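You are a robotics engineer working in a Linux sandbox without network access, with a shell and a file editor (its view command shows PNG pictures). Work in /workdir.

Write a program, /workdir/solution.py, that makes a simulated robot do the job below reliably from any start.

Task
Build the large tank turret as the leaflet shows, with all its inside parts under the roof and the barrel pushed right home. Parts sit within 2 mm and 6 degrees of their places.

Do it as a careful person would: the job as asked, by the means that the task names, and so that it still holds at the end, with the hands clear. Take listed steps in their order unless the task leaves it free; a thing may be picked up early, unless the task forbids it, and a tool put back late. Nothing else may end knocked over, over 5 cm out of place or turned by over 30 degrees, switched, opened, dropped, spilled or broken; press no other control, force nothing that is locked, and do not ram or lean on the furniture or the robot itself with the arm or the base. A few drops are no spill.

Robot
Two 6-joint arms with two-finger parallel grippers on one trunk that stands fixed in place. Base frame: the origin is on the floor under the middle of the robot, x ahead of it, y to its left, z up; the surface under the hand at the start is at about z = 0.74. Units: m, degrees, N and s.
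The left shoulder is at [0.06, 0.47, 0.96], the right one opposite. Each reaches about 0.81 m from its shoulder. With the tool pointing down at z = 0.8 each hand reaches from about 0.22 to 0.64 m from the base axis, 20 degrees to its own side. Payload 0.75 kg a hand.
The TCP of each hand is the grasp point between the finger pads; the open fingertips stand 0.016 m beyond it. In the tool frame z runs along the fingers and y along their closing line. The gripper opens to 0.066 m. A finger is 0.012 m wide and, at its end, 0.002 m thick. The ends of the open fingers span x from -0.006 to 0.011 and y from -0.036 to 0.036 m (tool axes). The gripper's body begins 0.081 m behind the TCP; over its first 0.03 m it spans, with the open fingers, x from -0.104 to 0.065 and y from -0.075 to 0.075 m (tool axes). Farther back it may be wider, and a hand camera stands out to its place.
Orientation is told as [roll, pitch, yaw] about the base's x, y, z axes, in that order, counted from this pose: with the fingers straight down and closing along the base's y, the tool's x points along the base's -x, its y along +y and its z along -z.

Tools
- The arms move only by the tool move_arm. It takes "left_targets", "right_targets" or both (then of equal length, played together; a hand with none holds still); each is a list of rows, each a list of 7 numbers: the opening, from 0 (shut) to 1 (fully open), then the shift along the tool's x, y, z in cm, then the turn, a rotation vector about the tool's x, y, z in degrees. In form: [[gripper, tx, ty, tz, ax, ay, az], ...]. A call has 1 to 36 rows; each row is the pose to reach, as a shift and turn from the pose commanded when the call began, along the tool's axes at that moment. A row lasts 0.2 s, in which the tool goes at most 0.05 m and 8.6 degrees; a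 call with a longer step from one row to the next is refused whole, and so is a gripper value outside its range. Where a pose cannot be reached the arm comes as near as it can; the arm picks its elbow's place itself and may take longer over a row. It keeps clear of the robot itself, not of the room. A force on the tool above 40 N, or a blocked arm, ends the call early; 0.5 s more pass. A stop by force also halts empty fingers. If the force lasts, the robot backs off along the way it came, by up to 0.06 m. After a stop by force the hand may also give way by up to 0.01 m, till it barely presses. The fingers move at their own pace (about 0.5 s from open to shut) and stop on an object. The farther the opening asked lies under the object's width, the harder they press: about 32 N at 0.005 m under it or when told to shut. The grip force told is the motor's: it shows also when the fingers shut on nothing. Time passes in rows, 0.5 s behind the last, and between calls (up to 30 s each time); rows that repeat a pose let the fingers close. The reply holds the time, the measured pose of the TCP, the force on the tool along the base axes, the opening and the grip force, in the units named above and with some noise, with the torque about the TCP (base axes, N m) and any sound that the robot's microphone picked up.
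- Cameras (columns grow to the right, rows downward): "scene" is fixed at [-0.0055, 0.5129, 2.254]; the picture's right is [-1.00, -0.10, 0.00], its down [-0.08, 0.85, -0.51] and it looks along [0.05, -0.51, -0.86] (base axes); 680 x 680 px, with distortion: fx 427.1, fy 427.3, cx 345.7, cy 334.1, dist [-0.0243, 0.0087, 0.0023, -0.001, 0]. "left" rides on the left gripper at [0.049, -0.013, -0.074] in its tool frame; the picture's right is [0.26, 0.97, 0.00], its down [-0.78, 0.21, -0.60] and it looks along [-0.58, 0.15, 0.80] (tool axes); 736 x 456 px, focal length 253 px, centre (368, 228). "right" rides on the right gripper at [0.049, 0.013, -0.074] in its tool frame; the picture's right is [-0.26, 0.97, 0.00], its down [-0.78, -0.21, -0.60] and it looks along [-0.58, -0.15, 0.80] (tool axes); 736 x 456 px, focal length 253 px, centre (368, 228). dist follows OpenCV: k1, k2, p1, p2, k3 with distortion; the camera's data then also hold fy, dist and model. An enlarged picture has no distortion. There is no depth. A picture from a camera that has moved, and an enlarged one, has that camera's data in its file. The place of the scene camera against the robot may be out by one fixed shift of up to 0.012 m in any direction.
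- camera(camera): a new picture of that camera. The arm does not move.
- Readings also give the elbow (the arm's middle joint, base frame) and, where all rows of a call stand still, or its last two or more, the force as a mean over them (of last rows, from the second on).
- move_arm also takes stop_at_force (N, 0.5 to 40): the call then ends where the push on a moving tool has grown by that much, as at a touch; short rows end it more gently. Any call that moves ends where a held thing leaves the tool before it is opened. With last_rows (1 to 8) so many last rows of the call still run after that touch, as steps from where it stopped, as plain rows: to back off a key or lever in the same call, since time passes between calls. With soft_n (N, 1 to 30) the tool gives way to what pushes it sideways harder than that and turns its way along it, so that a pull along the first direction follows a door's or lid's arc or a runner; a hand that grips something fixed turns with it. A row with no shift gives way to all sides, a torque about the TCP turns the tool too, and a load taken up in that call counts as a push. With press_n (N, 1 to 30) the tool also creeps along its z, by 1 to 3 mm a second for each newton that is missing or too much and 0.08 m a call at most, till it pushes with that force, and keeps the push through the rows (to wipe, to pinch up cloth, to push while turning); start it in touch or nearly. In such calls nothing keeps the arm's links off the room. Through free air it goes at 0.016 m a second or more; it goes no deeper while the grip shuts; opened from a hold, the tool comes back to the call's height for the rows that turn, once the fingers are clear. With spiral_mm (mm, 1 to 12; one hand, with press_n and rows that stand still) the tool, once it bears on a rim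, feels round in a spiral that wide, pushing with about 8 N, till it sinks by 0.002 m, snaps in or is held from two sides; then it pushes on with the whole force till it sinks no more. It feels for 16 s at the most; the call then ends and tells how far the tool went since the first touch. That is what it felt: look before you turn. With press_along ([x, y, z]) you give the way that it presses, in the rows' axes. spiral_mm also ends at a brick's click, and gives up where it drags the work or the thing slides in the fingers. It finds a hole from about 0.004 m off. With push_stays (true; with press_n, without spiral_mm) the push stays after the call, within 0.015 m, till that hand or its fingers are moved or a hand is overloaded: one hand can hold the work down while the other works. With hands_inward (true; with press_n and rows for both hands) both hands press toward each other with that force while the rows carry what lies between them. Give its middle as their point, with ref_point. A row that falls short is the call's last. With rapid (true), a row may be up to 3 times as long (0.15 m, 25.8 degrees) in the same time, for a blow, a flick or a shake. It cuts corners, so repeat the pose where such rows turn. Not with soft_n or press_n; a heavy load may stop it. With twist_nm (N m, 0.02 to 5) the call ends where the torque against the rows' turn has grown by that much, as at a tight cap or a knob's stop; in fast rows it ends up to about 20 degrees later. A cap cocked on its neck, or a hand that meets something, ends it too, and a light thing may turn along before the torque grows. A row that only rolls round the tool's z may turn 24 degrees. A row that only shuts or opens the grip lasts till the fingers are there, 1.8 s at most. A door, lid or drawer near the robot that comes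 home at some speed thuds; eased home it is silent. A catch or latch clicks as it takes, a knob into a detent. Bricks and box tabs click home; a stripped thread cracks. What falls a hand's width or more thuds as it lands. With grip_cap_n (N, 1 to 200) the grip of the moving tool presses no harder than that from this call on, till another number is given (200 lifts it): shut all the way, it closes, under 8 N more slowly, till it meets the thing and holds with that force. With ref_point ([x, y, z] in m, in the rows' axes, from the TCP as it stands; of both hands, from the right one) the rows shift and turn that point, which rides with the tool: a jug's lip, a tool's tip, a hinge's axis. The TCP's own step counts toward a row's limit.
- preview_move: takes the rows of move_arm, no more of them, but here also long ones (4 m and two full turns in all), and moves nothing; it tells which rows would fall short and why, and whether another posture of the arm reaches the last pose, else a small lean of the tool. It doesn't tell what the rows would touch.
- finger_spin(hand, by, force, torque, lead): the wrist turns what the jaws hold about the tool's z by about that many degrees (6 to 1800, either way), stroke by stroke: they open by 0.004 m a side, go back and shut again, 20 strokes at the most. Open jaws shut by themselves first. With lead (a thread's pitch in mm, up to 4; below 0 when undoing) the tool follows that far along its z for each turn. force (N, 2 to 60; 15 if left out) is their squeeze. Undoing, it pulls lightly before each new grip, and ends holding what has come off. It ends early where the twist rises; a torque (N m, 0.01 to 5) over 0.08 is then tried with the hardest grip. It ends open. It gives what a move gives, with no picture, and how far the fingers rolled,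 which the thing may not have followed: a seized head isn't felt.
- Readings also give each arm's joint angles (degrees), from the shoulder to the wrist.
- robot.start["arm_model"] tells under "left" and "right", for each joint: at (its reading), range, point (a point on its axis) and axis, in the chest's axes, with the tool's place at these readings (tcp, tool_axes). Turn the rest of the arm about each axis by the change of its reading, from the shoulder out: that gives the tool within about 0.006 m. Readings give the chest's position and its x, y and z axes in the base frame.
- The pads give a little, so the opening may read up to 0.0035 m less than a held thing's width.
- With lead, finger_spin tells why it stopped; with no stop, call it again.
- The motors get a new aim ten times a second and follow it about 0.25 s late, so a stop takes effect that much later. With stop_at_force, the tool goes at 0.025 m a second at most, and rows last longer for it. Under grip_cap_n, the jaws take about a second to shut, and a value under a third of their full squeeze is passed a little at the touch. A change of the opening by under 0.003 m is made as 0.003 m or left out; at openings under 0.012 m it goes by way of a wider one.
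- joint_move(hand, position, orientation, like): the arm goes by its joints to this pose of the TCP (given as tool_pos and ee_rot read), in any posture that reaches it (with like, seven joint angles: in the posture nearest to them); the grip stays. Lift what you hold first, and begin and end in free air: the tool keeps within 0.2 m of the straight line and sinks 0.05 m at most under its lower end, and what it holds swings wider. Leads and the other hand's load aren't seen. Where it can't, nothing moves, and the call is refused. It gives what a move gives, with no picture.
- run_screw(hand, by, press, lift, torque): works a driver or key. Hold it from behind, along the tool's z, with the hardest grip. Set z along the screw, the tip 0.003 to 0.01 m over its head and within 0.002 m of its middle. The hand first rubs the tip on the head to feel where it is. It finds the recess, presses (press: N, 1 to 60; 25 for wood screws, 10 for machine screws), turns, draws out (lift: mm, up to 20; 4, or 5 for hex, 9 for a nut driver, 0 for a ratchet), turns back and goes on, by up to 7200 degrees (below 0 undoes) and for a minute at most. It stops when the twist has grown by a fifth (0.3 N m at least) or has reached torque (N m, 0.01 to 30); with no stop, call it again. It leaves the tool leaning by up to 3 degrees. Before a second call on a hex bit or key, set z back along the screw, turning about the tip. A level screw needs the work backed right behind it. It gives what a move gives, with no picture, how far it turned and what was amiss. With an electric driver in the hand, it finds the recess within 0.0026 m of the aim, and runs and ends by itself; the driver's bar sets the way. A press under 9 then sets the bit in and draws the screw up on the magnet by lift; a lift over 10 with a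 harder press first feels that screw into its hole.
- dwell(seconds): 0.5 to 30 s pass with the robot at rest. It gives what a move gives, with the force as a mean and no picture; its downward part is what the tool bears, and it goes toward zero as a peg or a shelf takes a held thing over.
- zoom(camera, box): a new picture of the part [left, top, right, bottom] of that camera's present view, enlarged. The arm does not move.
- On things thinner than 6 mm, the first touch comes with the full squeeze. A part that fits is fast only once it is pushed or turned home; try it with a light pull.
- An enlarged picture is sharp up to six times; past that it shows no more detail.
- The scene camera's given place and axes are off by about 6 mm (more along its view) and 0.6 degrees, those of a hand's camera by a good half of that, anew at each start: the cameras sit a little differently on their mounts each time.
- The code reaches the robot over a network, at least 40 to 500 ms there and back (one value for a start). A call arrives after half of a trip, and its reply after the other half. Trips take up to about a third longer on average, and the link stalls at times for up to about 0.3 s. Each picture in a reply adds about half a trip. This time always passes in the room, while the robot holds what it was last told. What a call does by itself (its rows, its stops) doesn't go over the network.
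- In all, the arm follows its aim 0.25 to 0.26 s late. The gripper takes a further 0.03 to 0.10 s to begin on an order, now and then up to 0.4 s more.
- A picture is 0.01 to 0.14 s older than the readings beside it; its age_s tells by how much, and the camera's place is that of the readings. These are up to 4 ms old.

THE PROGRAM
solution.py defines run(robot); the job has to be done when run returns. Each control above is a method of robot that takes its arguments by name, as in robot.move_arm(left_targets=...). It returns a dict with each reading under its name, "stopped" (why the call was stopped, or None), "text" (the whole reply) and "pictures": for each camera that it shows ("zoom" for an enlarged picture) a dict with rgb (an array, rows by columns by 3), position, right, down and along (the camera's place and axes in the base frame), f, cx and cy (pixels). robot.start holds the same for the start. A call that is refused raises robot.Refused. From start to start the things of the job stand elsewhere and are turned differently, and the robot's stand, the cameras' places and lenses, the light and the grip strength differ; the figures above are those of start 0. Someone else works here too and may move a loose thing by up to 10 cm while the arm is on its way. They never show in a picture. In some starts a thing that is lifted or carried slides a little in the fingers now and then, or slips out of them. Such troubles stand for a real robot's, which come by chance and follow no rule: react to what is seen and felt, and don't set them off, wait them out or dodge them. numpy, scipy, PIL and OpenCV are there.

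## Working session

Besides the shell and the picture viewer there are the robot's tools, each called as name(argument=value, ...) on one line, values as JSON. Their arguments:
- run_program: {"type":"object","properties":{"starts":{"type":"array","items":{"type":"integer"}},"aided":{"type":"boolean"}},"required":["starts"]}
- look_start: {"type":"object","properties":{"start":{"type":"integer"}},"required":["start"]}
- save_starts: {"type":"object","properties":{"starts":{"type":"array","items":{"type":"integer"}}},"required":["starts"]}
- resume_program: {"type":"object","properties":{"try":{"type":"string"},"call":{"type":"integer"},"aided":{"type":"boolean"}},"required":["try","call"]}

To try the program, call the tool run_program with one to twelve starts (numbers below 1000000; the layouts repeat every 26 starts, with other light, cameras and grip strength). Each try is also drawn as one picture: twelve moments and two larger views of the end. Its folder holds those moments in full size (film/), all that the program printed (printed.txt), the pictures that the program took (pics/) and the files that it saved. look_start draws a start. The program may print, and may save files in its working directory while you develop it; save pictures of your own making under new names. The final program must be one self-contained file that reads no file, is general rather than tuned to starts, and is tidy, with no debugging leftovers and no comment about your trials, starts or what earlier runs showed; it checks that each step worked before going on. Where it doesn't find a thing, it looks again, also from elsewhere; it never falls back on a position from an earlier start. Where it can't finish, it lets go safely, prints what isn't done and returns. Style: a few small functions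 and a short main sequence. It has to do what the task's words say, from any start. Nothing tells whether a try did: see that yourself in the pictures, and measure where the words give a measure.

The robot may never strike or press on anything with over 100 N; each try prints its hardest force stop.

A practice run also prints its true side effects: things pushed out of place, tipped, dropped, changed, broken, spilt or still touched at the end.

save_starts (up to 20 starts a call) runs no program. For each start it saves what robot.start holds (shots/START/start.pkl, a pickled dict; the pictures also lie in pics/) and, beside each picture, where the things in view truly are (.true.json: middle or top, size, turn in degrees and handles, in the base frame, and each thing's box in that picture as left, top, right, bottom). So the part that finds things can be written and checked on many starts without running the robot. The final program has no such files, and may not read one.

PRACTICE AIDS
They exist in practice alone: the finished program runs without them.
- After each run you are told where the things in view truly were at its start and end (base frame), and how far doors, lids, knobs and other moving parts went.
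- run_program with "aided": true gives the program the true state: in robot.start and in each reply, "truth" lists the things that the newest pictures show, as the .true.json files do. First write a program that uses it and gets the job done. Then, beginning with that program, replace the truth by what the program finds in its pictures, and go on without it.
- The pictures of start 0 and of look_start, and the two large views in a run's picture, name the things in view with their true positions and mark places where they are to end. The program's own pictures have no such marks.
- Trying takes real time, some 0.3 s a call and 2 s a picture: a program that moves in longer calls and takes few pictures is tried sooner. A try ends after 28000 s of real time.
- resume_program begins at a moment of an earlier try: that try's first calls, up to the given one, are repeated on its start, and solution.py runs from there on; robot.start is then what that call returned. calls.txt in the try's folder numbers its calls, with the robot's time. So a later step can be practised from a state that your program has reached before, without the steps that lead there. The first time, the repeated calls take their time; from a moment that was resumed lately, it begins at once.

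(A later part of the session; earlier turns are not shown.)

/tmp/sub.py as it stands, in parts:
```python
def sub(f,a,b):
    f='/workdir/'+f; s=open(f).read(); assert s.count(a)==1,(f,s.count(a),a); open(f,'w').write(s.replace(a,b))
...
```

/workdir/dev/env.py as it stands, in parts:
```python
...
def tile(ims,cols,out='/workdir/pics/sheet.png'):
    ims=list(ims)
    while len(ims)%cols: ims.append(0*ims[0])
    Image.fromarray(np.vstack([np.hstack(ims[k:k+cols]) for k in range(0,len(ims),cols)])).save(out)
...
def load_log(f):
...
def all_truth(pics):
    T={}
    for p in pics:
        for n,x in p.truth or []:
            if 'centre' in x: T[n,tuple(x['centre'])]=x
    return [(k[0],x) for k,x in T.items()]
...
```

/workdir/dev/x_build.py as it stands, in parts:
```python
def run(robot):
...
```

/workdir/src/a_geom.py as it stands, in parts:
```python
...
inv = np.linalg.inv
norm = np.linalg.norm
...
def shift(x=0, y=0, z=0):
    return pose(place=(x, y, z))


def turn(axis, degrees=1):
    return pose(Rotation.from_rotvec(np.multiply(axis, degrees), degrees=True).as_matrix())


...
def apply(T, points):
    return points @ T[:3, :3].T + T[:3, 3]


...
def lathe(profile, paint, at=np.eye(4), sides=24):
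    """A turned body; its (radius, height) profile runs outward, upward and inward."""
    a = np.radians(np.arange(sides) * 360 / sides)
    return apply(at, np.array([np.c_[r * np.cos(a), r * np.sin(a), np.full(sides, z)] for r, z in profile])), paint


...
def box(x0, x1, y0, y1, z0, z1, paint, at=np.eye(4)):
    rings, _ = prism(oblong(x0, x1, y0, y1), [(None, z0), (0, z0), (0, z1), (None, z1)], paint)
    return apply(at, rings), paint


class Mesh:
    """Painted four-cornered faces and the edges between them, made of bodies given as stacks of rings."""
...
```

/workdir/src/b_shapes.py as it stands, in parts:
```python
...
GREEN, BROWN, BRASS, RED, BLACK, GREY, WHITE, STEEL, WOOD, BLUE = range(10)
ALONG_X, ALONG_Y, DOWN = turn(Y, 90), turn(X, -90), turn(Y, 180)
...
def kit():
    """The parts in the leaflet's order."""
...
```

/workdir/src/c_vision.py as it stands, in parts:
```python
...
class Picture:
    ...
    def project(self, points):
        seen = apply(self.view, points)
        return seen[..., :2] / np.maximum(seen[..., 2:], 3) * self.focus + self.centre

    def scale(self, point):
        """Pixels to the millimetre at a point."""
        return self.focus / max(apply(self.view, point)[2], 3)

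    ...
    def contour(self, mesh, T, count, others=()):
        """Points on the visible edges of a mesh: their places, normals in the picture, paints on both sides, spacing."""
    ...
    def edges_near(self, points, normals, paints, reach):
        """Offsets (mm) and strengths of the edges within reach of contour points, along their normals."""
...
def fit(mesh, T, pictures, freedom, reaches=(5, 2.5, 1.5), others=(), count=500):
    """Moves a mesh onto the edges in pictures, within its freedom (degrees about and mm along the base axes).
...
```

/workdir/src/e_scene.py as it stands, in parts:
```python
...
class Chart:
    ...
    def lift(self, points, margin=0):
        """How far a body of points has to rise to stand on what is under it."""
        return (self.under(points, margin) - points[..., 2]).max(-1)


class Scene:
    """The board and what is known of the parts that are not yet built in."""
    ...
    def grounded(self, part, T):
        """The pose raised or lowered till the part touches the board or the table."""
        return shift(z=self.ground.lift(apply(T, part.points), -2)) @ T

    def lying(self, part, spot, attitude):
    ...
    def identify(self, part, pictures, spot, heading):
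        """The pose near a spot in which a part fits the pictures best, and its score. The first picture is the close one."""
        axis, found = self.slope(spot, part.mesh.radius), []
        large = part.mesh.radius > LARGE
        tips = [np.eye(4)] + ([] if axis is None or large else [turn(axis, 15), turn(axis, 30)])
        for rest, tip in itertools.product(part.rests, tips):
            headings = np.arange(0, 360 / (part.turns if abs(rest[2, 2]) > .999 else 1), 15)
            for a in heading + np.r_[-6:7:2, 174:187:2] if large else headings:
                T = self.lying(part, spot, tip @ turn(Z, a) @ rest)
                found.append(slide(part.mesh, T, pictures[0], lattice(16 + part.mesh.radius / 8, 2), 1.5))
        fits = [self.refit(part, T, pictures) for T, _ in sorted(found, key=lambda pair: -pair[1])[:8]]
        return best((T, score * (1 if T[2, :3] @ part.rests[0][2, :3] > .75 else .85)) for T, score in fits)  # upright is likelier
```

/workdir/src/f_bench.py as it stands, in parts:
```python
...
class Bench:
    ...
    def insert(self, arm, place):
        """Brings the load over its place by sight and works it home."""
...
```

View /workdir/pics/sheet.png

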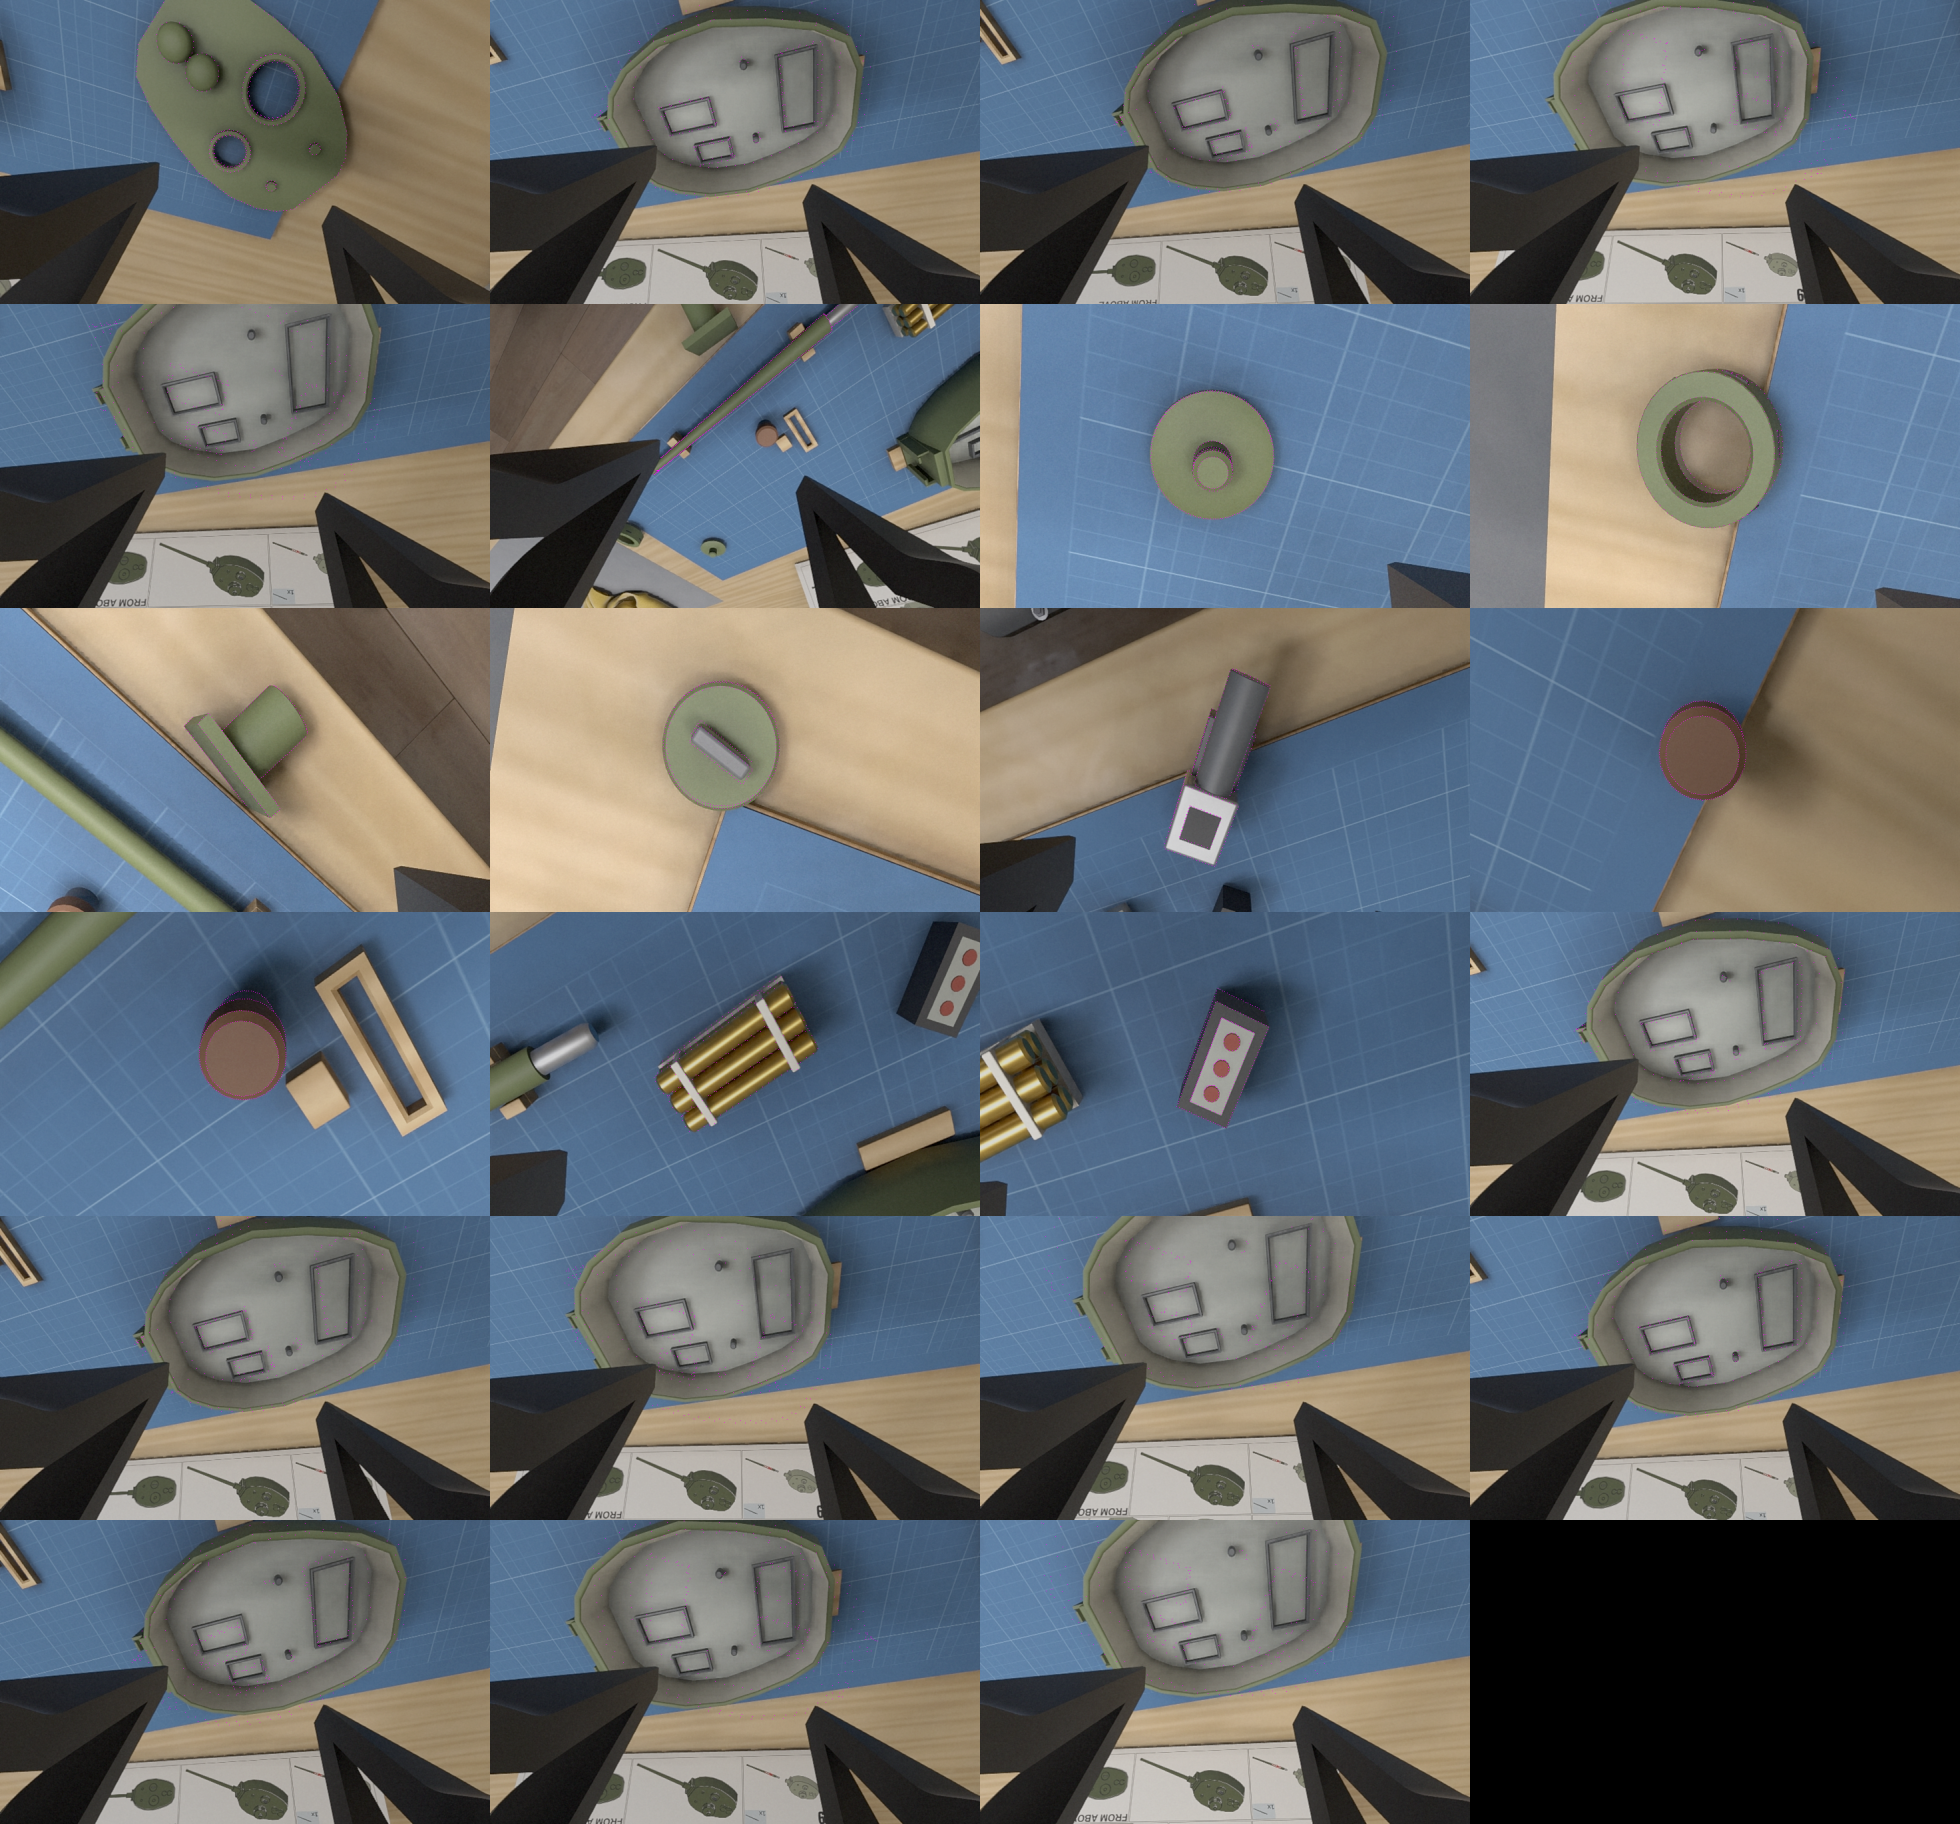

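```bash
cd /workdir/dev; cat > t_rigid.py <<'E'
from env import *
K={p.name:p for p in kit()}
for f in sys.argv[1:]:
    arms,pics,notes,B=load_log(f); T=all_truth(pics[:14]); 
    b=[x for n,x in T if n=='board'][0]; TB=shift(1000*b['centre'][0],1000*b['centre'][1],748)@turn(Z,b['yaw']+90)
    out=[]; A=[];C=[]
    for what,k,i in notes:
        if what=='pick': break
        if what!='search' or k['score']<.22: continue
        part=K[k['best']]; c=apply(inv(B),apply(k['T'],part.mesh.middle))
        t=min([apply(inv(TB),1000*np.array(x['centre'])) for n,x in T if n==k['best']],key=lambda t:norm(t-c))
        out.append(f"{k['best'][:5]}:{(c-t).round(1)}"); A.append(c[:2]); C.append(t[:2])
    print(f[-8:],'yaw',np.degrees(np.arctan2(B[1,0],B[0,0])).round(2),b['yaw']+90,' '.join(out))
    print('   ',[a.offsets.round(1) for a in arms])
    s=[x for n,x in T if n=='shell'][0]; print('    shell in board',apply(inv(TB),1000*np.array(s['centre'])),s['yaw']-b['yaw']-90)
E
python3 t_rigid.py ../runs/031*
```

```text
_start11 yaw 0.63 0.0 roof:[ 0.1  2.  -0.2] barre:[-0.6  0.   0. ] wide :[-0.7 -1.6  1.1] cupol:[-0.9 -0.7  0.1] mantl:[-0.1  0.6  0.1] small:[-1.6  0.2 -0.4] breec:[0.5 0.8 1.1] seat:[-0.2  2.6  0.1] seat:[-1.2  0.5  0.1] rack:[-0.2  0.4  0.1] radio:[0.1 0.6 0.7]
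    [array([ 0.8,  0.4, -0.4, -0.6,  2.1, -0.5]), array([-0.1, -0. , -0.1,  0.8, -0. ,  0.3])]
    shell in board [55. 49. 25.] -90.0
_start13 yaw 0.12 0.0 roof:[0.3 1.4 0.2] shell:[0.  1.2 2.4] barre:[-0.2 -1.3  0.9] wide :[ 0.4 -0.3  0.9] cupol:[ 0.9 -1.4 -0.2] small:[0.5 0.1 0.8] mantl:[-0.1 -0.8  0.2] breec:[0.7 1.1 0.8] seat:[0.4 1.  0.3] seat:[0.6 0.9 0.1] rack:[ 0.1 -0.1  0.2] radio:[0.4 1.5 0.6]
    [array([-1. , -0. ,  0.2,  2.9,  1.3,  2.6]), array([ 0.5, -0.1,  0.1, -1.3,  1.2, -0.6])]
    shell in board [55. 49. 25.] -90.0
_start19 yaw 0.62 0.0 roof:[-0.8  1.3  1.3] shell:[-0.5  1.   0.1] barre:[-0.7 -0.7 -0.5] mantl:[ 0.5 -0.3  0.2] wide :[-0.5  0.7  1.2] cupol:[-1.1 -0.6  0.7] small:[-0.2  0.   0.5] breec:[-0.3  1.6  1. ] seat:[-0.5  0.9  0.1] seat:[-1.   1.1  0.1] rack:[ 0.3  0.5 -1.1] radio:[-0.3  1.1  0.5]
    [array([-0.2, -0.2,  0.1,  2.6,  0.3, -0.1]), array([-0.2, -0.5,  0.2,  2. , -2.4,  2.2])]
    shell in board [55. 49. 25.] -90.0
1_start2 yaw 0.01 0.0 roof:[0.6 1.2 0. ] shell:[ 0.2  0.9 -0.3] barre:[0.1 0.1 0.1] wide :[-0.2 -0.4  0.6] cupol:[ 0.3 -0.3  0.2] mantl:[0.5 0.2 0.4] small:[ 0.  -0.3 -1.6] breec:[1.9 0.8 0.8] seat:[-0.3 -0.   0.4] seat:[-1.   1.6  0.1] rack:[0.7 0.9 0.4] radio:[2.  1.3 0.7]
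    [array([-0.7,  0.1, -0.2,  1.6, -0.1, -0.9]), array([ 1.9,  0.1, -0.1, -5.8,  0.4,  1. ])]
    shell in board [55. 49. 25.] -90.0
_start21 yaw -0.13 0.0 roof:[-0.7  1.6  1. ] shell:[-0.5  1.   0.8] barre:[-0.2 -0.3  0.5] mantl:[-0.3 -0.3  0.1] wide :[-0.3 -0.4  0.8] cupol:[-0.3  0.   0.5] small:[ 0.5  0.5 -0.2] breec:[0.3 1.4 0.8] seat:[-0.3  1.   0.1] seat:[0.2 0.7 0.1] rack:[-0.4  0.1  0.1] radio:[-0.2  0.7  0.3]
    [array([ 0.1, -0.2, -0.2, -0.3,  0.2,  0.8]), array([-0. ,  0.1, -0.4, -0.6,  1. , -0.2])]
    shell in board [55. 49. 25.] -90.0
_start22 yaw 0.27 0.0 roof:[-0.6  0.9  1.5] shell:[ 0.6  1.2 -0.8] barre:[0.1 1.1 0. ] mantl:[ 0.5  0.1 -0. ] wide :[-0.3 -0.4  0.7] cupol:[-0.3 -0.9  0.1] small:[0.6 0.1 0.3] breec:[0.7 2.1 0.9] seat:[0.2 0.3 0.1] seat:[0.2 0.5 0.1] radio:[-0.5  0.1  0.7]
    [array([ 1. , -0. , -0.5, -1.1,  1.3, -1.9]), array([-1.6, -0.2, -0.1,  4.8, -1. , -0.3])]
    shell in board [55. 49. 25.] -90.0
1_start5 yaw 0.03 0.0 roof:[-0.7  1.4  0.6] shell:[0.1 0.9 0.1] barre:[-0.5  0.1 -0. ] wide :[-0.5 -0.3  1. ] cupol:[-1.1 -0.8  0. ] mantl:[-1.6  0.3  0.2] small:[-0.5  0.1 -0.3] breec:[0.2 1.  1.2] seat:[-0.7  0.8 -0. ] radio:[0.  0.8 1.3] seat:[-0.6  2.  -0.3] rack:[0.3 0.6 1.6]
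    [array([ 0.8, -0.1,  0.1, -2.3, -0.5,  5.2]), array([ 1.5,  0.4, -0.7, -4.4,  0.5,  2.8])]
    shell in board [55. 49. 25.] -90.0
1_start6 yaw -0.34 0.0 roof:[-0.6  1.8  0.9] shell:[-0.2  1.   0.2] barre:[-0.5 -0.9  0.5] mantl:[ 0.2 -0.4  0.3] cupol:[-0.6 -0.5  0.7] wide :[-0.8 -0.8  0.7] small:[-0.6 -0.2  0.7] breec:[-0.8  1.5  0.9] seat:[-0.9  1.4  0.3] radio:[-0.8  1.1  0.6] seat:[-0.9  0.5  0.3] rack:[-0.6  1.5  0. ]
    [array([-0.6,  0.1, -0.3,  1.1, -0. ,  0.7]), array([-0.7, -0. , -0.3,  0.6,  1.7,  1.9])]
    shell in board [55. 49. 25.] -90.0
```

```bash
cd /workdir/dev; python3 t_search.py ../runs/031_start22 | grep -E "rack|breech"; python3 events.py ../runs/031_start22 | head -5; python3 - <<'E'
from env import *
arms,pics,notes,B=load_log('../runs/031_start22')
print([(i,k['part'],round(k['score'],2)) for w,k,i in notes if w=='search'][:20])
E
```

```text
  breech      ->breech       0.26 true breech       d [-0.68  3.02  0.49] tilt 90/90 yaw 71/69.0
  rack        ->rack         0.17 true rack         d [4.07 3.63 0.38] tilt 89/0 yaw 128/-131.0
  rack        ->rack         0.12 true breech       d [ -27.53 -134.3    18.77] tilt 120/90 yaw 86/69.0
  rack        ->rack         0.10 true breech       d [ -30.82 -133.13   20.31] tilt 105/90 yaw 84/69.0
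  rack        ->rack         0.12 true shell        d [127.8   45.32  -8.07] tilt 155/0 yaw -58/-90.0
  radio       ->rack         0.14 true breech       d [ -13.21 -141.67   22.41] tilt 55/90 yaw -66/69.0
  rack        ->rack         0.08 true shell        d [124.36  84.26 -17.55] tilt 172/0 yaw -172/-90.0
  rack        ->rack         0.08 true shell        d [105.82  57.84 -15.36] tilt 55/0 yaw 11/-90.0
  rack        ->rack         0.16 true breech       d [ -29.38 -133.9    19.24] tilt 110/90 yaw 87/69.0
  rack        ->rack         0.07 true breech       d [-43.83  25.65  15.01] tilt 8/90 yaw 1/69.0
  rack        ->rack         0.10 true breech       d [ -12.43 -149.81    6.46] tilt 177/90 yaw -172/69.0
  rack        ->rack         0.08 true shell        d [104.35  69.09 -14.26] tilt 54/0 yaw 10/-90.0
  rack        ->rack         0.12 true breech       d [ -23.58 -135.58    8.03] tilt 171/90 yaw -94/69.0
  rack        ->rack         0.07 true breech       d [-44.21  50.84  15.79] tilt 8/90 yaw -0/69.0
031_start22: search#21(breech>breech 0.26) search#24(rack>rack 0.17) search#25(rack>rack 0.12) search#26(rack>rack 0.10) search#27(rack>rack 0.12) search#28(radio>rack 0.14) site6 P(seat) P(shell) pick#32[5.0mm 2deg s0.30] sight#33[2.8mm 9deg s0.28]
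  rack@123: search#48(rack>rack 0.08) search#49(rack>rack 0.08) search#50(rack>rack 0.16) search#51(rack>rack 0.07) search#66(rack>rack 0.10) search#67(rack>rack 0.08) search#68(rack>rack 0.12) search#69(rack>rack 0.07)
[(14, 'roof', np.float64(0.44)), (15, 'shell', np.float64(0.42)), (16, 'barrel', np.float64(0.78)), (17, 'cupola', np.float64(0.65)), (18, 'cupola', np.float64(0.55)), (19, 'cupola', np.float64(0.43)), (20, 'small hatch', np.float64(0.53)), (21, 'breech', np.float64(0.26)), (22, 'seat', np.float64(0.5)), (23, 'seat', np.float64(0.44)), (24, 'rack', np.float64(0.17)), (25, 'rack', np.float64(0.12)), (26, 'rack', np.float64(0.1)), (27, 'rack', np.float64(0.12)), (28, 'radio', np.float64(0.14)), (29, 'radio', np.float64(0.42)), (48, 'rack', np.float64(0.08)), (49, 'rack', np.float64(0.08)), (50, 'rack', np.float64(0.16)), (51, 'rack', np.float64(0.07))]
```

```bash
cd /workdir/dev; PX=700 python3 view.py ../runs/031_start22 50 21 24
```

```text
(no output)
```

View /workdir/pics/sheet.png

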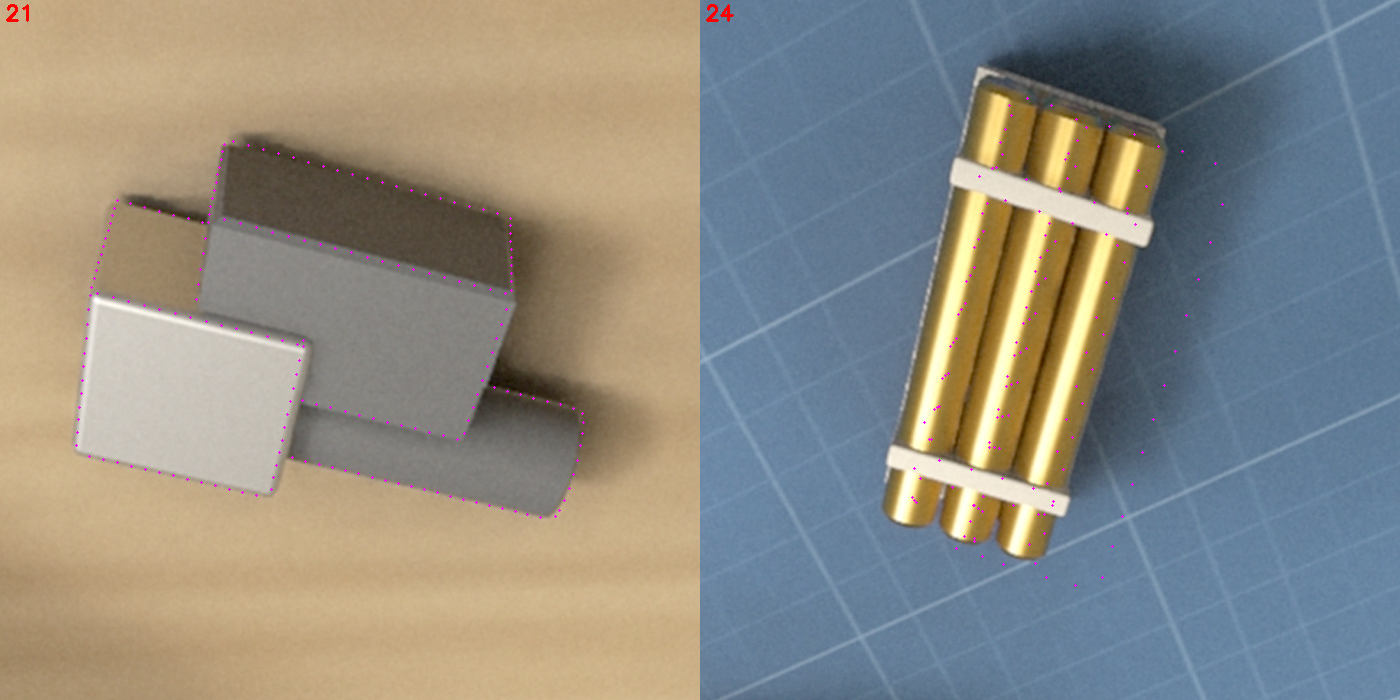

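```bash
cd /workdir/dev; cat > t_rank.py <<'E'
"rank of the true pose in the coarse stage of identify, for all logged searches"
from env import *
import multiprocessing as mp
K={p.name:p for p in kit()}
NAMES=os.environ.get('PARTS','rack').split(',')
def job(f):
    arms,pics,notes,B=load_log(f); T=all_truth(pics[:14]); out=[]
    if not T or B is None: return []
    b=[x for n,x in T if n=='board'][0]; TB=shift(1000*b['centre'][0],1000*b['centre'][1],748)@turn(Z,b['yaw']+90); M=B@inv(TB)
    S=Scene(B,kit()); KK={p.name:p for p in S.parts}
    for w,k,i in notes:
        if w in('pick','site'): break
        if w!='search': continue
        n,x=min([(n,x) for n,x in T if n in K],key=lambda t:norm(apply(M,1000*np.array(t[1]['centre']))[:2]-k['spot'][:2]))
        c=apply(M,1000*np.array(x['centre']))
        if n not in NAMES and NAMES!=['all'] or norm(c[:2]-k['spot'][:2])>25: continue
        part=KK[n]; t=time.time()
        P,s=S.identify(part,[pics[i]]+pics[:14],k['spot'],k['heading'])
        tilt=np.degrees(np.arccos(P[2,2])); yaw=np.degrees(np.arctan2(P[1,0],P[0,0]))
        rivals=[(S.identify(p,[pics[i]]+pics[:14],k['spot'],k['heading'])[1],p.name) for p in KK.values() if p is not part and abs(p.mesh.radius-part.mesh.radius)<20 and (GREEN in p.colours)==(GREEN in part.colours)] if os.environ.get('RIV') else []
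        d=apply(P,part.mesh.middle)-c
        out.append(f"{f[-11:]} #{i} {n:11s} s {s:.2f} d {d.round(1)} tilt {tilt:.0f}/{x['tilt']} yaw {yaw:.0f}/{x['yaw']:.0f} {time.time()-t:.0f}s "+(' riv %.2f %s'%max(rivals) if rivals else '')+(' BAD' if norm(d)>4 or (abs(tilt-x['tilt'])>12 and n!='barrel') else ''))
    return out
if __name__=='__main__':
    cv2.setNumThreads(1)
    with mp.Pool(os.cpu_count()) as P:
        for o in P.imap(job,sys.argv[1:]): print('\n'.join(o),flush=True)
E
nproc; export OMP_NUM_THREADS=1 OPENBLAS_NUM_THREADS=1; time python3 t_rank.py ../runs/031* ../runs/028* ../runs/027* 2>&1 | tail -30
```

```text
2
031_start11 #27 rack        s 0.31 d [-0.2  0.4  0.1] tilt 1/0 yaw 9/8 1s 
031_start13 #24 rack        s 0.38 d [ 0.1 -0.1  0.2] tilt 0/0 yaw 29/29 1s 
031_start19 #24 rack        s 0.36 d [ 0.3  0.5 -1.1] tilt 25/24 yaw 5/4 2s 
/031_start2 #24 rack        s 0.32 d [0.7 0.9 0.4] tilt 0/0 yaw 156/156 1s 
031_start21 #24 rack        s 0.38 d [-0.4  0.1  0.1] tilt 1/0 yaw 85/-95 1s 
031_start22 #24 rack        s 0.17 d [5.  3.8 0.8] tilt 89/0 yaw 128/-131 1s  BAD
/031_start5 #25 rack        s 0.34 d [0.3 0.6 1.6] tilt 96/90 yaw 175/8 2s 
/031_start6 #25 rack        s 0.37 d [-0.6  1.5  0.1] tilt 0/0 yaw 111/-68 2s 
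028_start13 #24 rack        s 0.37 d [ 0.8  1.  -0.4] tilt 0/0 yaw 30/29 1s 
/028_start2 #24 rack        s 0.35 d [-0.1  1.4  0.4] tilt 1/0 yaw 156/156 1s 
028_start21 #24 rack        s 0.36 d [-0.1 -1.1 -0.3] tilt 0/0 yaw 85/-95 1s 
/028_start5 #25 rack        s 0.28 d [-1.5  1.1  0.8] tilt 90/90 yaw 105/8 2s 
/027_start2 #24 rack        s 0.32 d [ 0.4  1.4 -0.1] tilt 1/0 yaw 155/156 1s 
027_start21 #24 rack        s 0.35 d [-0.2 -1.4 -0.3] tilt 1/0 yaw 85/-95 1s 
real	0m18.194s
user	0m33.205s
sys	0m0.717s
```

```bash
cd /workdir; cat /tmp/sub.py; python3 - <<'E'
import sys; sys.path.insert(0,'/tmp')
from sub import *
sub('src/e_scene.py',"""        return shift(z=self.ground.lift(apply(T, part.points), -2)) @ T
""","""        margin = -8 if part is self.parts[0] else -2  # the shell stands close between the cradle's blocks
        return shift(z=self.ground.lift(apply(T, part.points), margin)) @ T
""")
sub('src/e_scene.py',"""else 1), 15)
            for a in heading""","""else 1), min(15, 240 / part.mesh.radius))
            for a in heading""")
E
cd dev; export OMP_NUM_THREADS=1 OPENBLAS_NUM_THREADS=1; time PARTS=rack,shell python3 t_rank.py ../runs/031* ../runs/028* ../runs/027* 2>&1 | tail -40
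```

```text
def sub(f,a,b):
    f='/workdir/'+f; s=open(f).read(); assert s.count(a)==1,(f,s.count(a),a); open(f,'w').write(s.replace(a,b))
def swap(f,start,end,new):
    "replaces from the line holding start up to (not including) the one holding end"
    f='/workdir/'+f; s=open(f).read(); i=s.index(start); j=s.index(end,i+1) if end else len(s); open(f,'w').write(s[:i]+new+s[j:])
031_start11 #15 shell       s 0.38 d [-0.5  0.8 -0.5] tilt 0/0 yaw -89/-90 1s 
031_start11 #16 shell       s 0.26 d [-1.6  0.6 -0.1] tilt 1/0 yaw -87/-90 1s 
031_start11 #18 shell       s 0.10 d [13.9  2.   0.6] tilt 1/0 yaw -115/-90 1s  BAD
031_start11 #27 rack        s 0.31 d [-0.2  0.4  0.1] tilt 1/0 yaw 9/8 1s 
031_start11 #43 shell       s 0.38 d [-0.5  0.8 -0.4] tilt 0/0 yaw -89/-90 1s 
031_start11 #44 shell       s 0.32 d [-0.6  0.7 -0.6] tilt 1/0 yaw -88/-90 1s 
031_start11 #46 shell       s 0.10 d [12.9 -2.8  1.6] tilt 1/0 yaw -128/-90 1s  BAD
031_start11 #61 shell       s 0.36 d [-0.6  0.7 -0.6] tilt 0/0 yaw -89/-90 1s 
031_start11 #62 shell       s 0.28 d [-1.1  0.6 -0.3] tilt 1/0 yaw -88/-90 1s 
031_start11 #64 shell       s 0.10 d [12.4  2.8  1.9] tilt 2/0 yaw -115/-90 1s  BAD
031_start13 #15 shell       s 0.44 d [0.3 1.3 0. ] tilt 0/0 yaw -90/-90 1s 
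031_start13 #24 rack        s 0.38 d [ 0.1 -0.1  0.3] tilt 0/0 yaw 29/29 1s 
031_start19 #15 shell       s 0.41 d [-0.6  1.   0.2] tilt 0/0 yaw -89/-90 1s 
031_start19 #24 rack        s 0.37 d [ 0.2  0.6 -1.2] tilt 25/24 yaw 5/4 3s 
/031_start2 #15 shell       s 0.43 d [ 0.2  0.9 -0.4] tilt 0/0 yaw -90/-90 1s 
/031_start2 #24 rack        s 0.32 d [0.7 0.9 0.4] tilt 0/0 yaw 156/156 2s 
031_start21 #15 shell       s 0.40 d [-0.5  1.1  0.5] tilt 0/0 yaw -90/-90 1s 
031_start21 #24 rack        s 0.38 d [-0.4  0.1  0.1] tilt 1/0 yaw 85/-95 1s 
031_start22 #15 shell       s 0.42 d [ 0.6  1.1 -0.8] tilt 1/0 yaw -90/-90 1s 
031_start22 #24 rack        s 0.27 d [ 0.1  0.5 -0. ] tilt 0/0 yaw 50/-131 1s 
/031_start5 #15 shell       s 0.43 d [0.1 0.9 0. ] tilt 0/0 yaw -90/-90 1s 
/031_start5 #25 rack        s 0.36 d [0.4 0.7 2.1] tilt 97/90 yaw 177/8 3s 
/031_start6 #15 shell       s 0.43 d [-0.2  1.   0.2] tilt 0/0 yaw -90/-90 1s 
/031_start6 #25 rack        s 0.38 d [-0.6  1.5  0.1] tilt 0/0 yaw 111/-68 3s 
028_start13 #15 shell       s 0.40 d [-0.6  0.5  0.7] tilt 0/0 yaw -90/-90 1s 
028_start13 #24 rack        s 0.37 d [ 0.8  1.  -0.4] tilt 0/0 yaw 30/29 1s 
/028_start2 #15 shell       s 0.41 d [-0.8  1.6  0.8] tilt 1/0 yaw -90/-90 1s 
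/028_start2 #24 rack        s 0.35 d [-0.1  1.4  0.4] tilt 1/0 yaw 156/156 1s 
028_start21 #15 shell       s 0.41 d [ 0.5  1.8 -0.4] tilt 1/0 yaw -90/-90 1s 
028_start21 #24 rack        s 0.36 d [-0.2 -1.1 -0.3] tilt 0/0 yaw 85/-95 1s 
/028_start5 #15 shell       s 0.40 d [-0.6  1.5 -0.6] tilt 0/0 yaw -90/-90 1s 
/028_start5 #25 rack        s 0.33 d [-0.   1.2  1.6] tilt 99/90 yaw -178/8 3s 
/027_start2 #15 shell       s 0.42 d [-0.2  1.5  0.2] tilt 0/0 yaw -90/-90 1s 
/027_start2 #24 rack        s 0.33 d [0.3 1.4 0. ] tilt 1/0 yaw 156/156 1s 
027_start21 #15 shell       s 0.41 d [ 0.6  2.  -0.5] tilt 1/0 yaw -90/-90 1s 
027_start21 #24 rack        s 0.35 d [-0.2 -1.4 -0.2] tilt 1/0 yaw 85/-95 1s 
real	0m35.695s
user	1m7.247s
sys	0m0.866s
```

```bash
cd /workdir/dev; cat > t_edges.py <<'E'
"t_edges.py part kind run... : crops with contour points coloured by strength"
from env import *
K={p.name:p for p in kit()}
name,kinds=sys.argv[1],sys.argv[2].split(','); ims=[]; px=int(os.environ.get('PX',375)); part=K[name]
for f in sys.argv[3:]:
    arms,pics,notes,B=load_log(f); seen=set()
    for w,k,i in notes:
        if w in kinds and k.get('best',k.get('part'))==name and k['score']>.16 and w not in seen:
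            seen.add(w); p=pics[i]; T,score=fit(part.mesh,k['T'],[p],[2,2,2,2,2,2],(2.5,1.5)); centre=apply(T,part.mesh.middle)
            c=p.project(centre); r=(part.mesh.radius+4)*p.scale(centre); s=px/(2*r); M=np.array([[s,0,px/2-s*(c[0]-.5)-.5],[0,s,px/2-s*(c[1]-.5)-.5]])
            im=cv2.warpAffine((255*(p.rgb/255)**.8).astype('u1'),M,(px,px),flags=cv2.INTER_CUBIC)
            P,n,paints,_=p.contour(part.mesh,T,500); off,st=p.edges_near(P,n,paints,1.5); q=(st*np.exp(-(off/.8)**2)).max(0)
            for (u,v),g in zip((p.project(P)-c)*s+px/2,q): cv2.circle(im,(int(u),int(v)),2,(255,0,0) if g<.15 else (255,0,255) if g<.4 else (0,255,0),-1)
            cv2.putText(im,f'{f[-7:]} {w} {i} {score:.2f}',(5,20),0,.6,(255,255,255),2); ims.append(im)
tile(ims,1500//px)
E
python3 t_edges.py rack search,pick,sight,check ../runs/031_start{11,13,2,5,6}
```

```text
(no output)
```

View /workdir/pics/sheet.png

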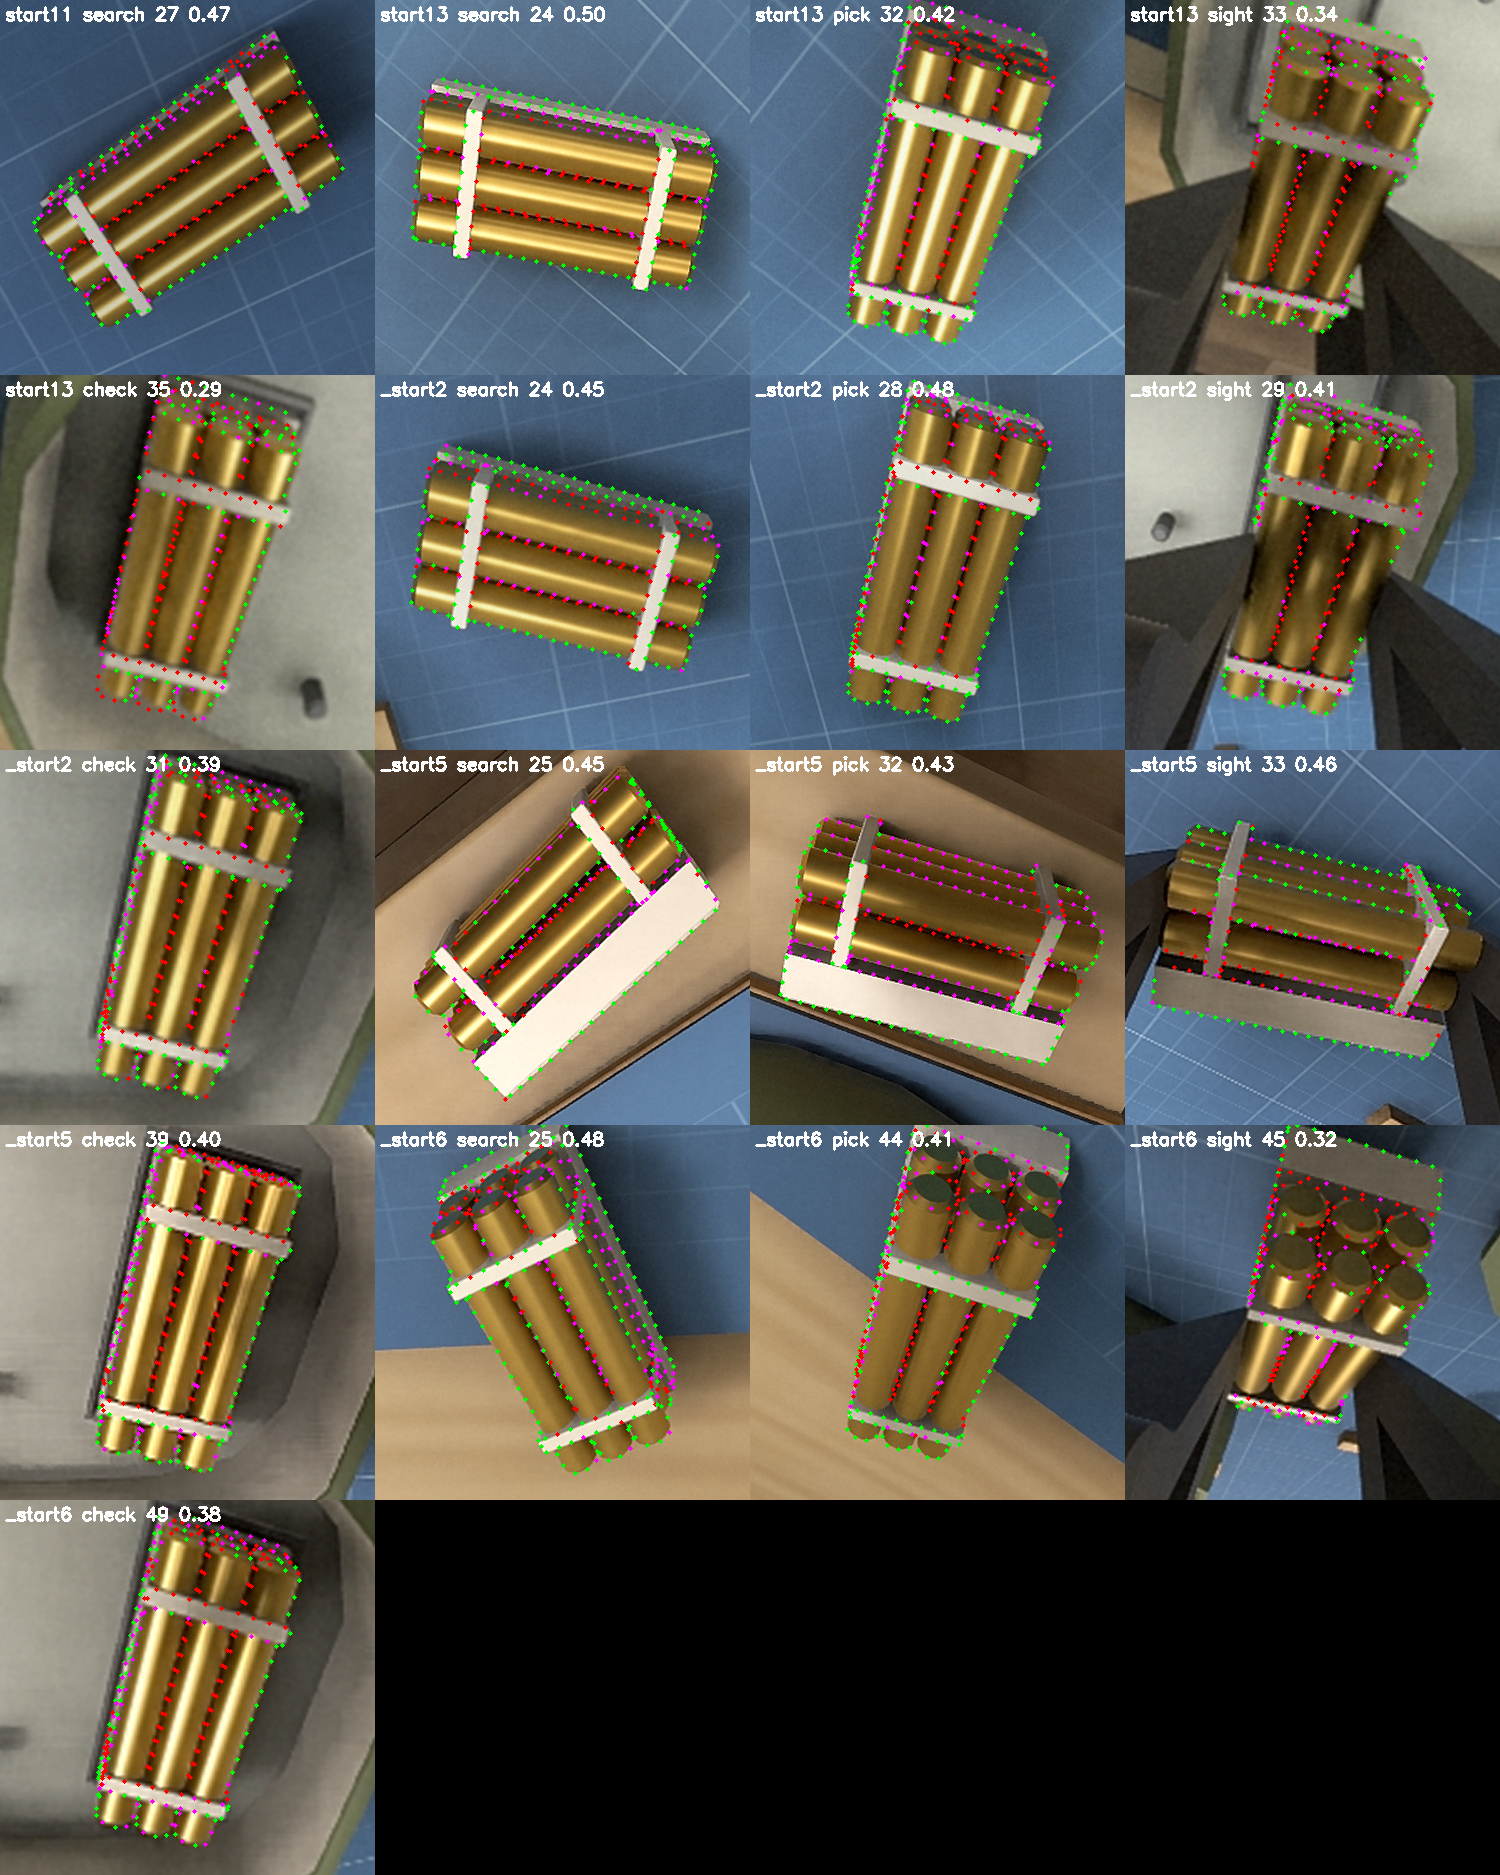

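```bash
cd /workdir/dev; cat > t_shape.py <<'E'
"coordinate search over a mesh's dimensions, on logged pictures"
from env import *
def cases(name,runs,kinds=('search','pick','sight')):
    out=[]
    for f in runs:
        arms,pics,notes,B=load_log(f); seen=set()
        for w,k,i in notes:
            if w in kinds and k.get('best',k.get('part'))==name and k['score']>.25 and w not in seen: seen.add(w); out.append([pics[i],k['T']])
    return out
def tune(make,x,C,steps=(.5,.25),fixed=()):
    def value(x,keep=False):
        m=make(**x); r=[fit(m,T,[p],[2]*6,(2,1.2),count=900) for p,T in C]
        if keep:
            for c,(T,s) in zip(C,r): c[1]=T
        return np.mean([s for T,s in r])
    value(x,True); v=value(x,True); print(v)
    for st in steps:
        for key in x:
            if key in fixed: continue
            for sg in (1,-1):
                moved=False
                while True:
                    y=dict(x); y[key]+=sg*st; w=value(y)
                    if w<=v+.0005: break
                    x=y; v=value(x,True); moved=True
                if moved: break
        print(round(v,3),{k:round(a,2) for k,a in x.items()},flush=True)
    return x
E
cat > /tmp/t.py <<'E'
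from t_shape import *
def make(base=10,sy=18,st=1.5,sx=12.9,top=30,r=4,L=28,ch=.8,pitch=8.6,z1=15,z2=24.5):
    return Mesh(box(-13, 13, -28, 28, 0, base, WHITE), *[box(-sx, sx, y - st, y + st, base, top, WHITE) for y in (-sy, sy)],
            *[lathe([(0,-L),(r-ch,-L),(r,-L+ch),(r,L-ch),(r-ch,L),(0,L)], BRASS, shift(x, 0, z) @ ALONG_Y,12) for x in (-pitch, 0, pitch) for z in (z1, z2)])
C=cases('rack',sorted(glob.glob('../runs/031*'))); print(len(C))
tune(make,dict(z2=24.5,z1=15,L=28,r=4,ch=.8,pitch=8.6,sy=18,st=1.5,sx=12.9,base=10,top=30),C)
E
export OMP_NUM_THREADS=1 OPENBLAS_NUM_THREADS=1; time PYTHONPATH=. python3 /tmp/t.py; grep -A6 -i '"name": ".*rack' ../shots/0/pics/000_scene.true.json | head -30
```

```text
{"time_s": 0.0, "things": [{"name": "model breech", "centre": [0.431, 0.294, 0.766], "size": [0.072, 0.024, 0.037], "yaw": 38.0, "tilt": 0, "foot_top_z": [0.748, 0.785], "box": [216, 486, 239, 504]}, {"name": "model radio", "centre": [0.469, 0.157, 0.761], "size": [0.03, 0.016, 0.027], "yaw": -105.0, "tilt": 0, "foot_top_z": [0.748, 0.775], "box": [222, 449, 232, 459]}, {"name": "stowage rack", "centre": [0.399, -0.046, 0.763], "size": [0.026, 0.056, 0.03], "yaw": 83.0, "tilt": 0, "foot_top_z": [0.748, 0.778], "box": [261, 398, 267, 404]}, {"name": "round turret seat", "centre": [0.592, -0.178, 0.761], "size": [0.022, 0.022, 0.026], "yaw": -22.0, "tilt": 0, "foot_top_z": [0.748, 0.774], "box": [214, 363, 220, 369]}, {"name": "round turret seat", "centre": [0.443, 0.225, 0.761], "size": [0.022, 0.022, 0.026], "yaw": -149.0, "tilt": 0, "foot_top_z": [0.748, 0.774], "box": [226, 470, 233, 478]}, {"name": "turret roof", "centre": [0.642, 0.264, 0.76], "size": [0.175, 0.123, 0.024], "yaw": -13.0, "tilt": 0, "foot_top_z": [0.748, 0.771], "box": [145, 461, 196, 500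]}, {"name": "turret cupola", "centre": [0.568, -0.307, 0.759], "size": [0.046, 0.046, 0.022], "yaw": 61.0, "tilt": 0, "foot_top_z": [0.748, 0.77], "box": [225, 332, 237, 344]}, {"name": "wide cupola hatch", "centre": [0.489, -0.314, 0.758], "size": [0.042, 0.042, 0.021], "yaw": -170.0, "tilt": 0, "foot_top_z": [0.748, 0.769], "box": [245, 335, 255, 344]}, {"name": "small roof hatch", "centre": [0.6, -0.226, 0.757], "size": [0.034, 0.034, 0.019], "yaw": -170.0, "tilt": 0, "foot_top_z": [0.748, 0.767], "box": [214, 353, 223, 360]}, {"name": "turret mantlet", "centre": [0.529, -0.147, 0.763], "size": [0.032, 0.04, 0.038], "yaw": -112.0, "tilt": 16, "foot_top_z": [0.74, 0.786], "box": [224, 369, 235, 382]}, {"name": "model barrel", "centre": [0.423, -0.213, 0.764], "size": [0.237, 0.013, 0.013], "yaw": -90.0, "tilt": 0, "foot_top_z": [0.758, 0.771], "box": [255, 344, 265, 385]}, {"name": "turret project board", "centre": [0.535, -0.05, 0.752], "size": [0.8, 0.3, 0.025], "yaw": -90.0, "tilt": 0, "foot_top_z": [0.74, 0.765], "box": [152, 310, 281, 516]}, {"name": "large turret shell", "centre": [0.59, -0.001, 0.773], "size": [0.196, 0.134, 0.05], "yaw": -90.0, "tilt": 0, "foot_top_z": [0.748, 0.798], "box": [185, 381, 225, 435]}]}Traceback (most recent call last):
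  File "/tmp/t.py", line 1, in <module>
    from t_shape import *
  File "/workdir/dev/t_shape.py", line 2, in <module>
    from env import *
  File "/workdir/dev/env.py", line 2, in <module>
    for f in sorted(glob.glob('/workdir/src/*.py')): exec(compile(open(f).read(),f,'exec'))
                                                     ~~~~^^^^^^^^^^^^^^^^^^^^^^^^^^^^^^^^^^
  File "/workdir/src/a_geom.py", line 8, in <module>
    import cv2
ModuleNotFoundError: No module named 'cv2'

real	0m0.044s
user	0m0.035s
sys	0m0.007s
```

```bash
cd /workdir/dev; export OMP_NUM_THREADS=1 OPENBLAS_NUM_THREADS=1; cp /tmp/t.py t_tmp.py; time python3 t_tmp.py
```

```text
19
0.4311232972271684
0.443 {'z2': 24.0, 'z1': 15, 'L': 28, 'r': 4, 'ch': 0.8, 'pitch': 8.6, 'sy': 18, 'st': 1.5, 'sx': 12.9, 'base': 10, 'top': 30}
0.443 {'z2': 24.0, 'z1': 15, 'L': 28, 'r': 4, 'ch': 0.8, 'pitch': 8.6, 'sy': 18, 'st': 1.5, 'sx': 12.9, 'base': 10, 'top': 30}
real	0m13.066s
user	0m12.819s
sys	0m0.221s
```

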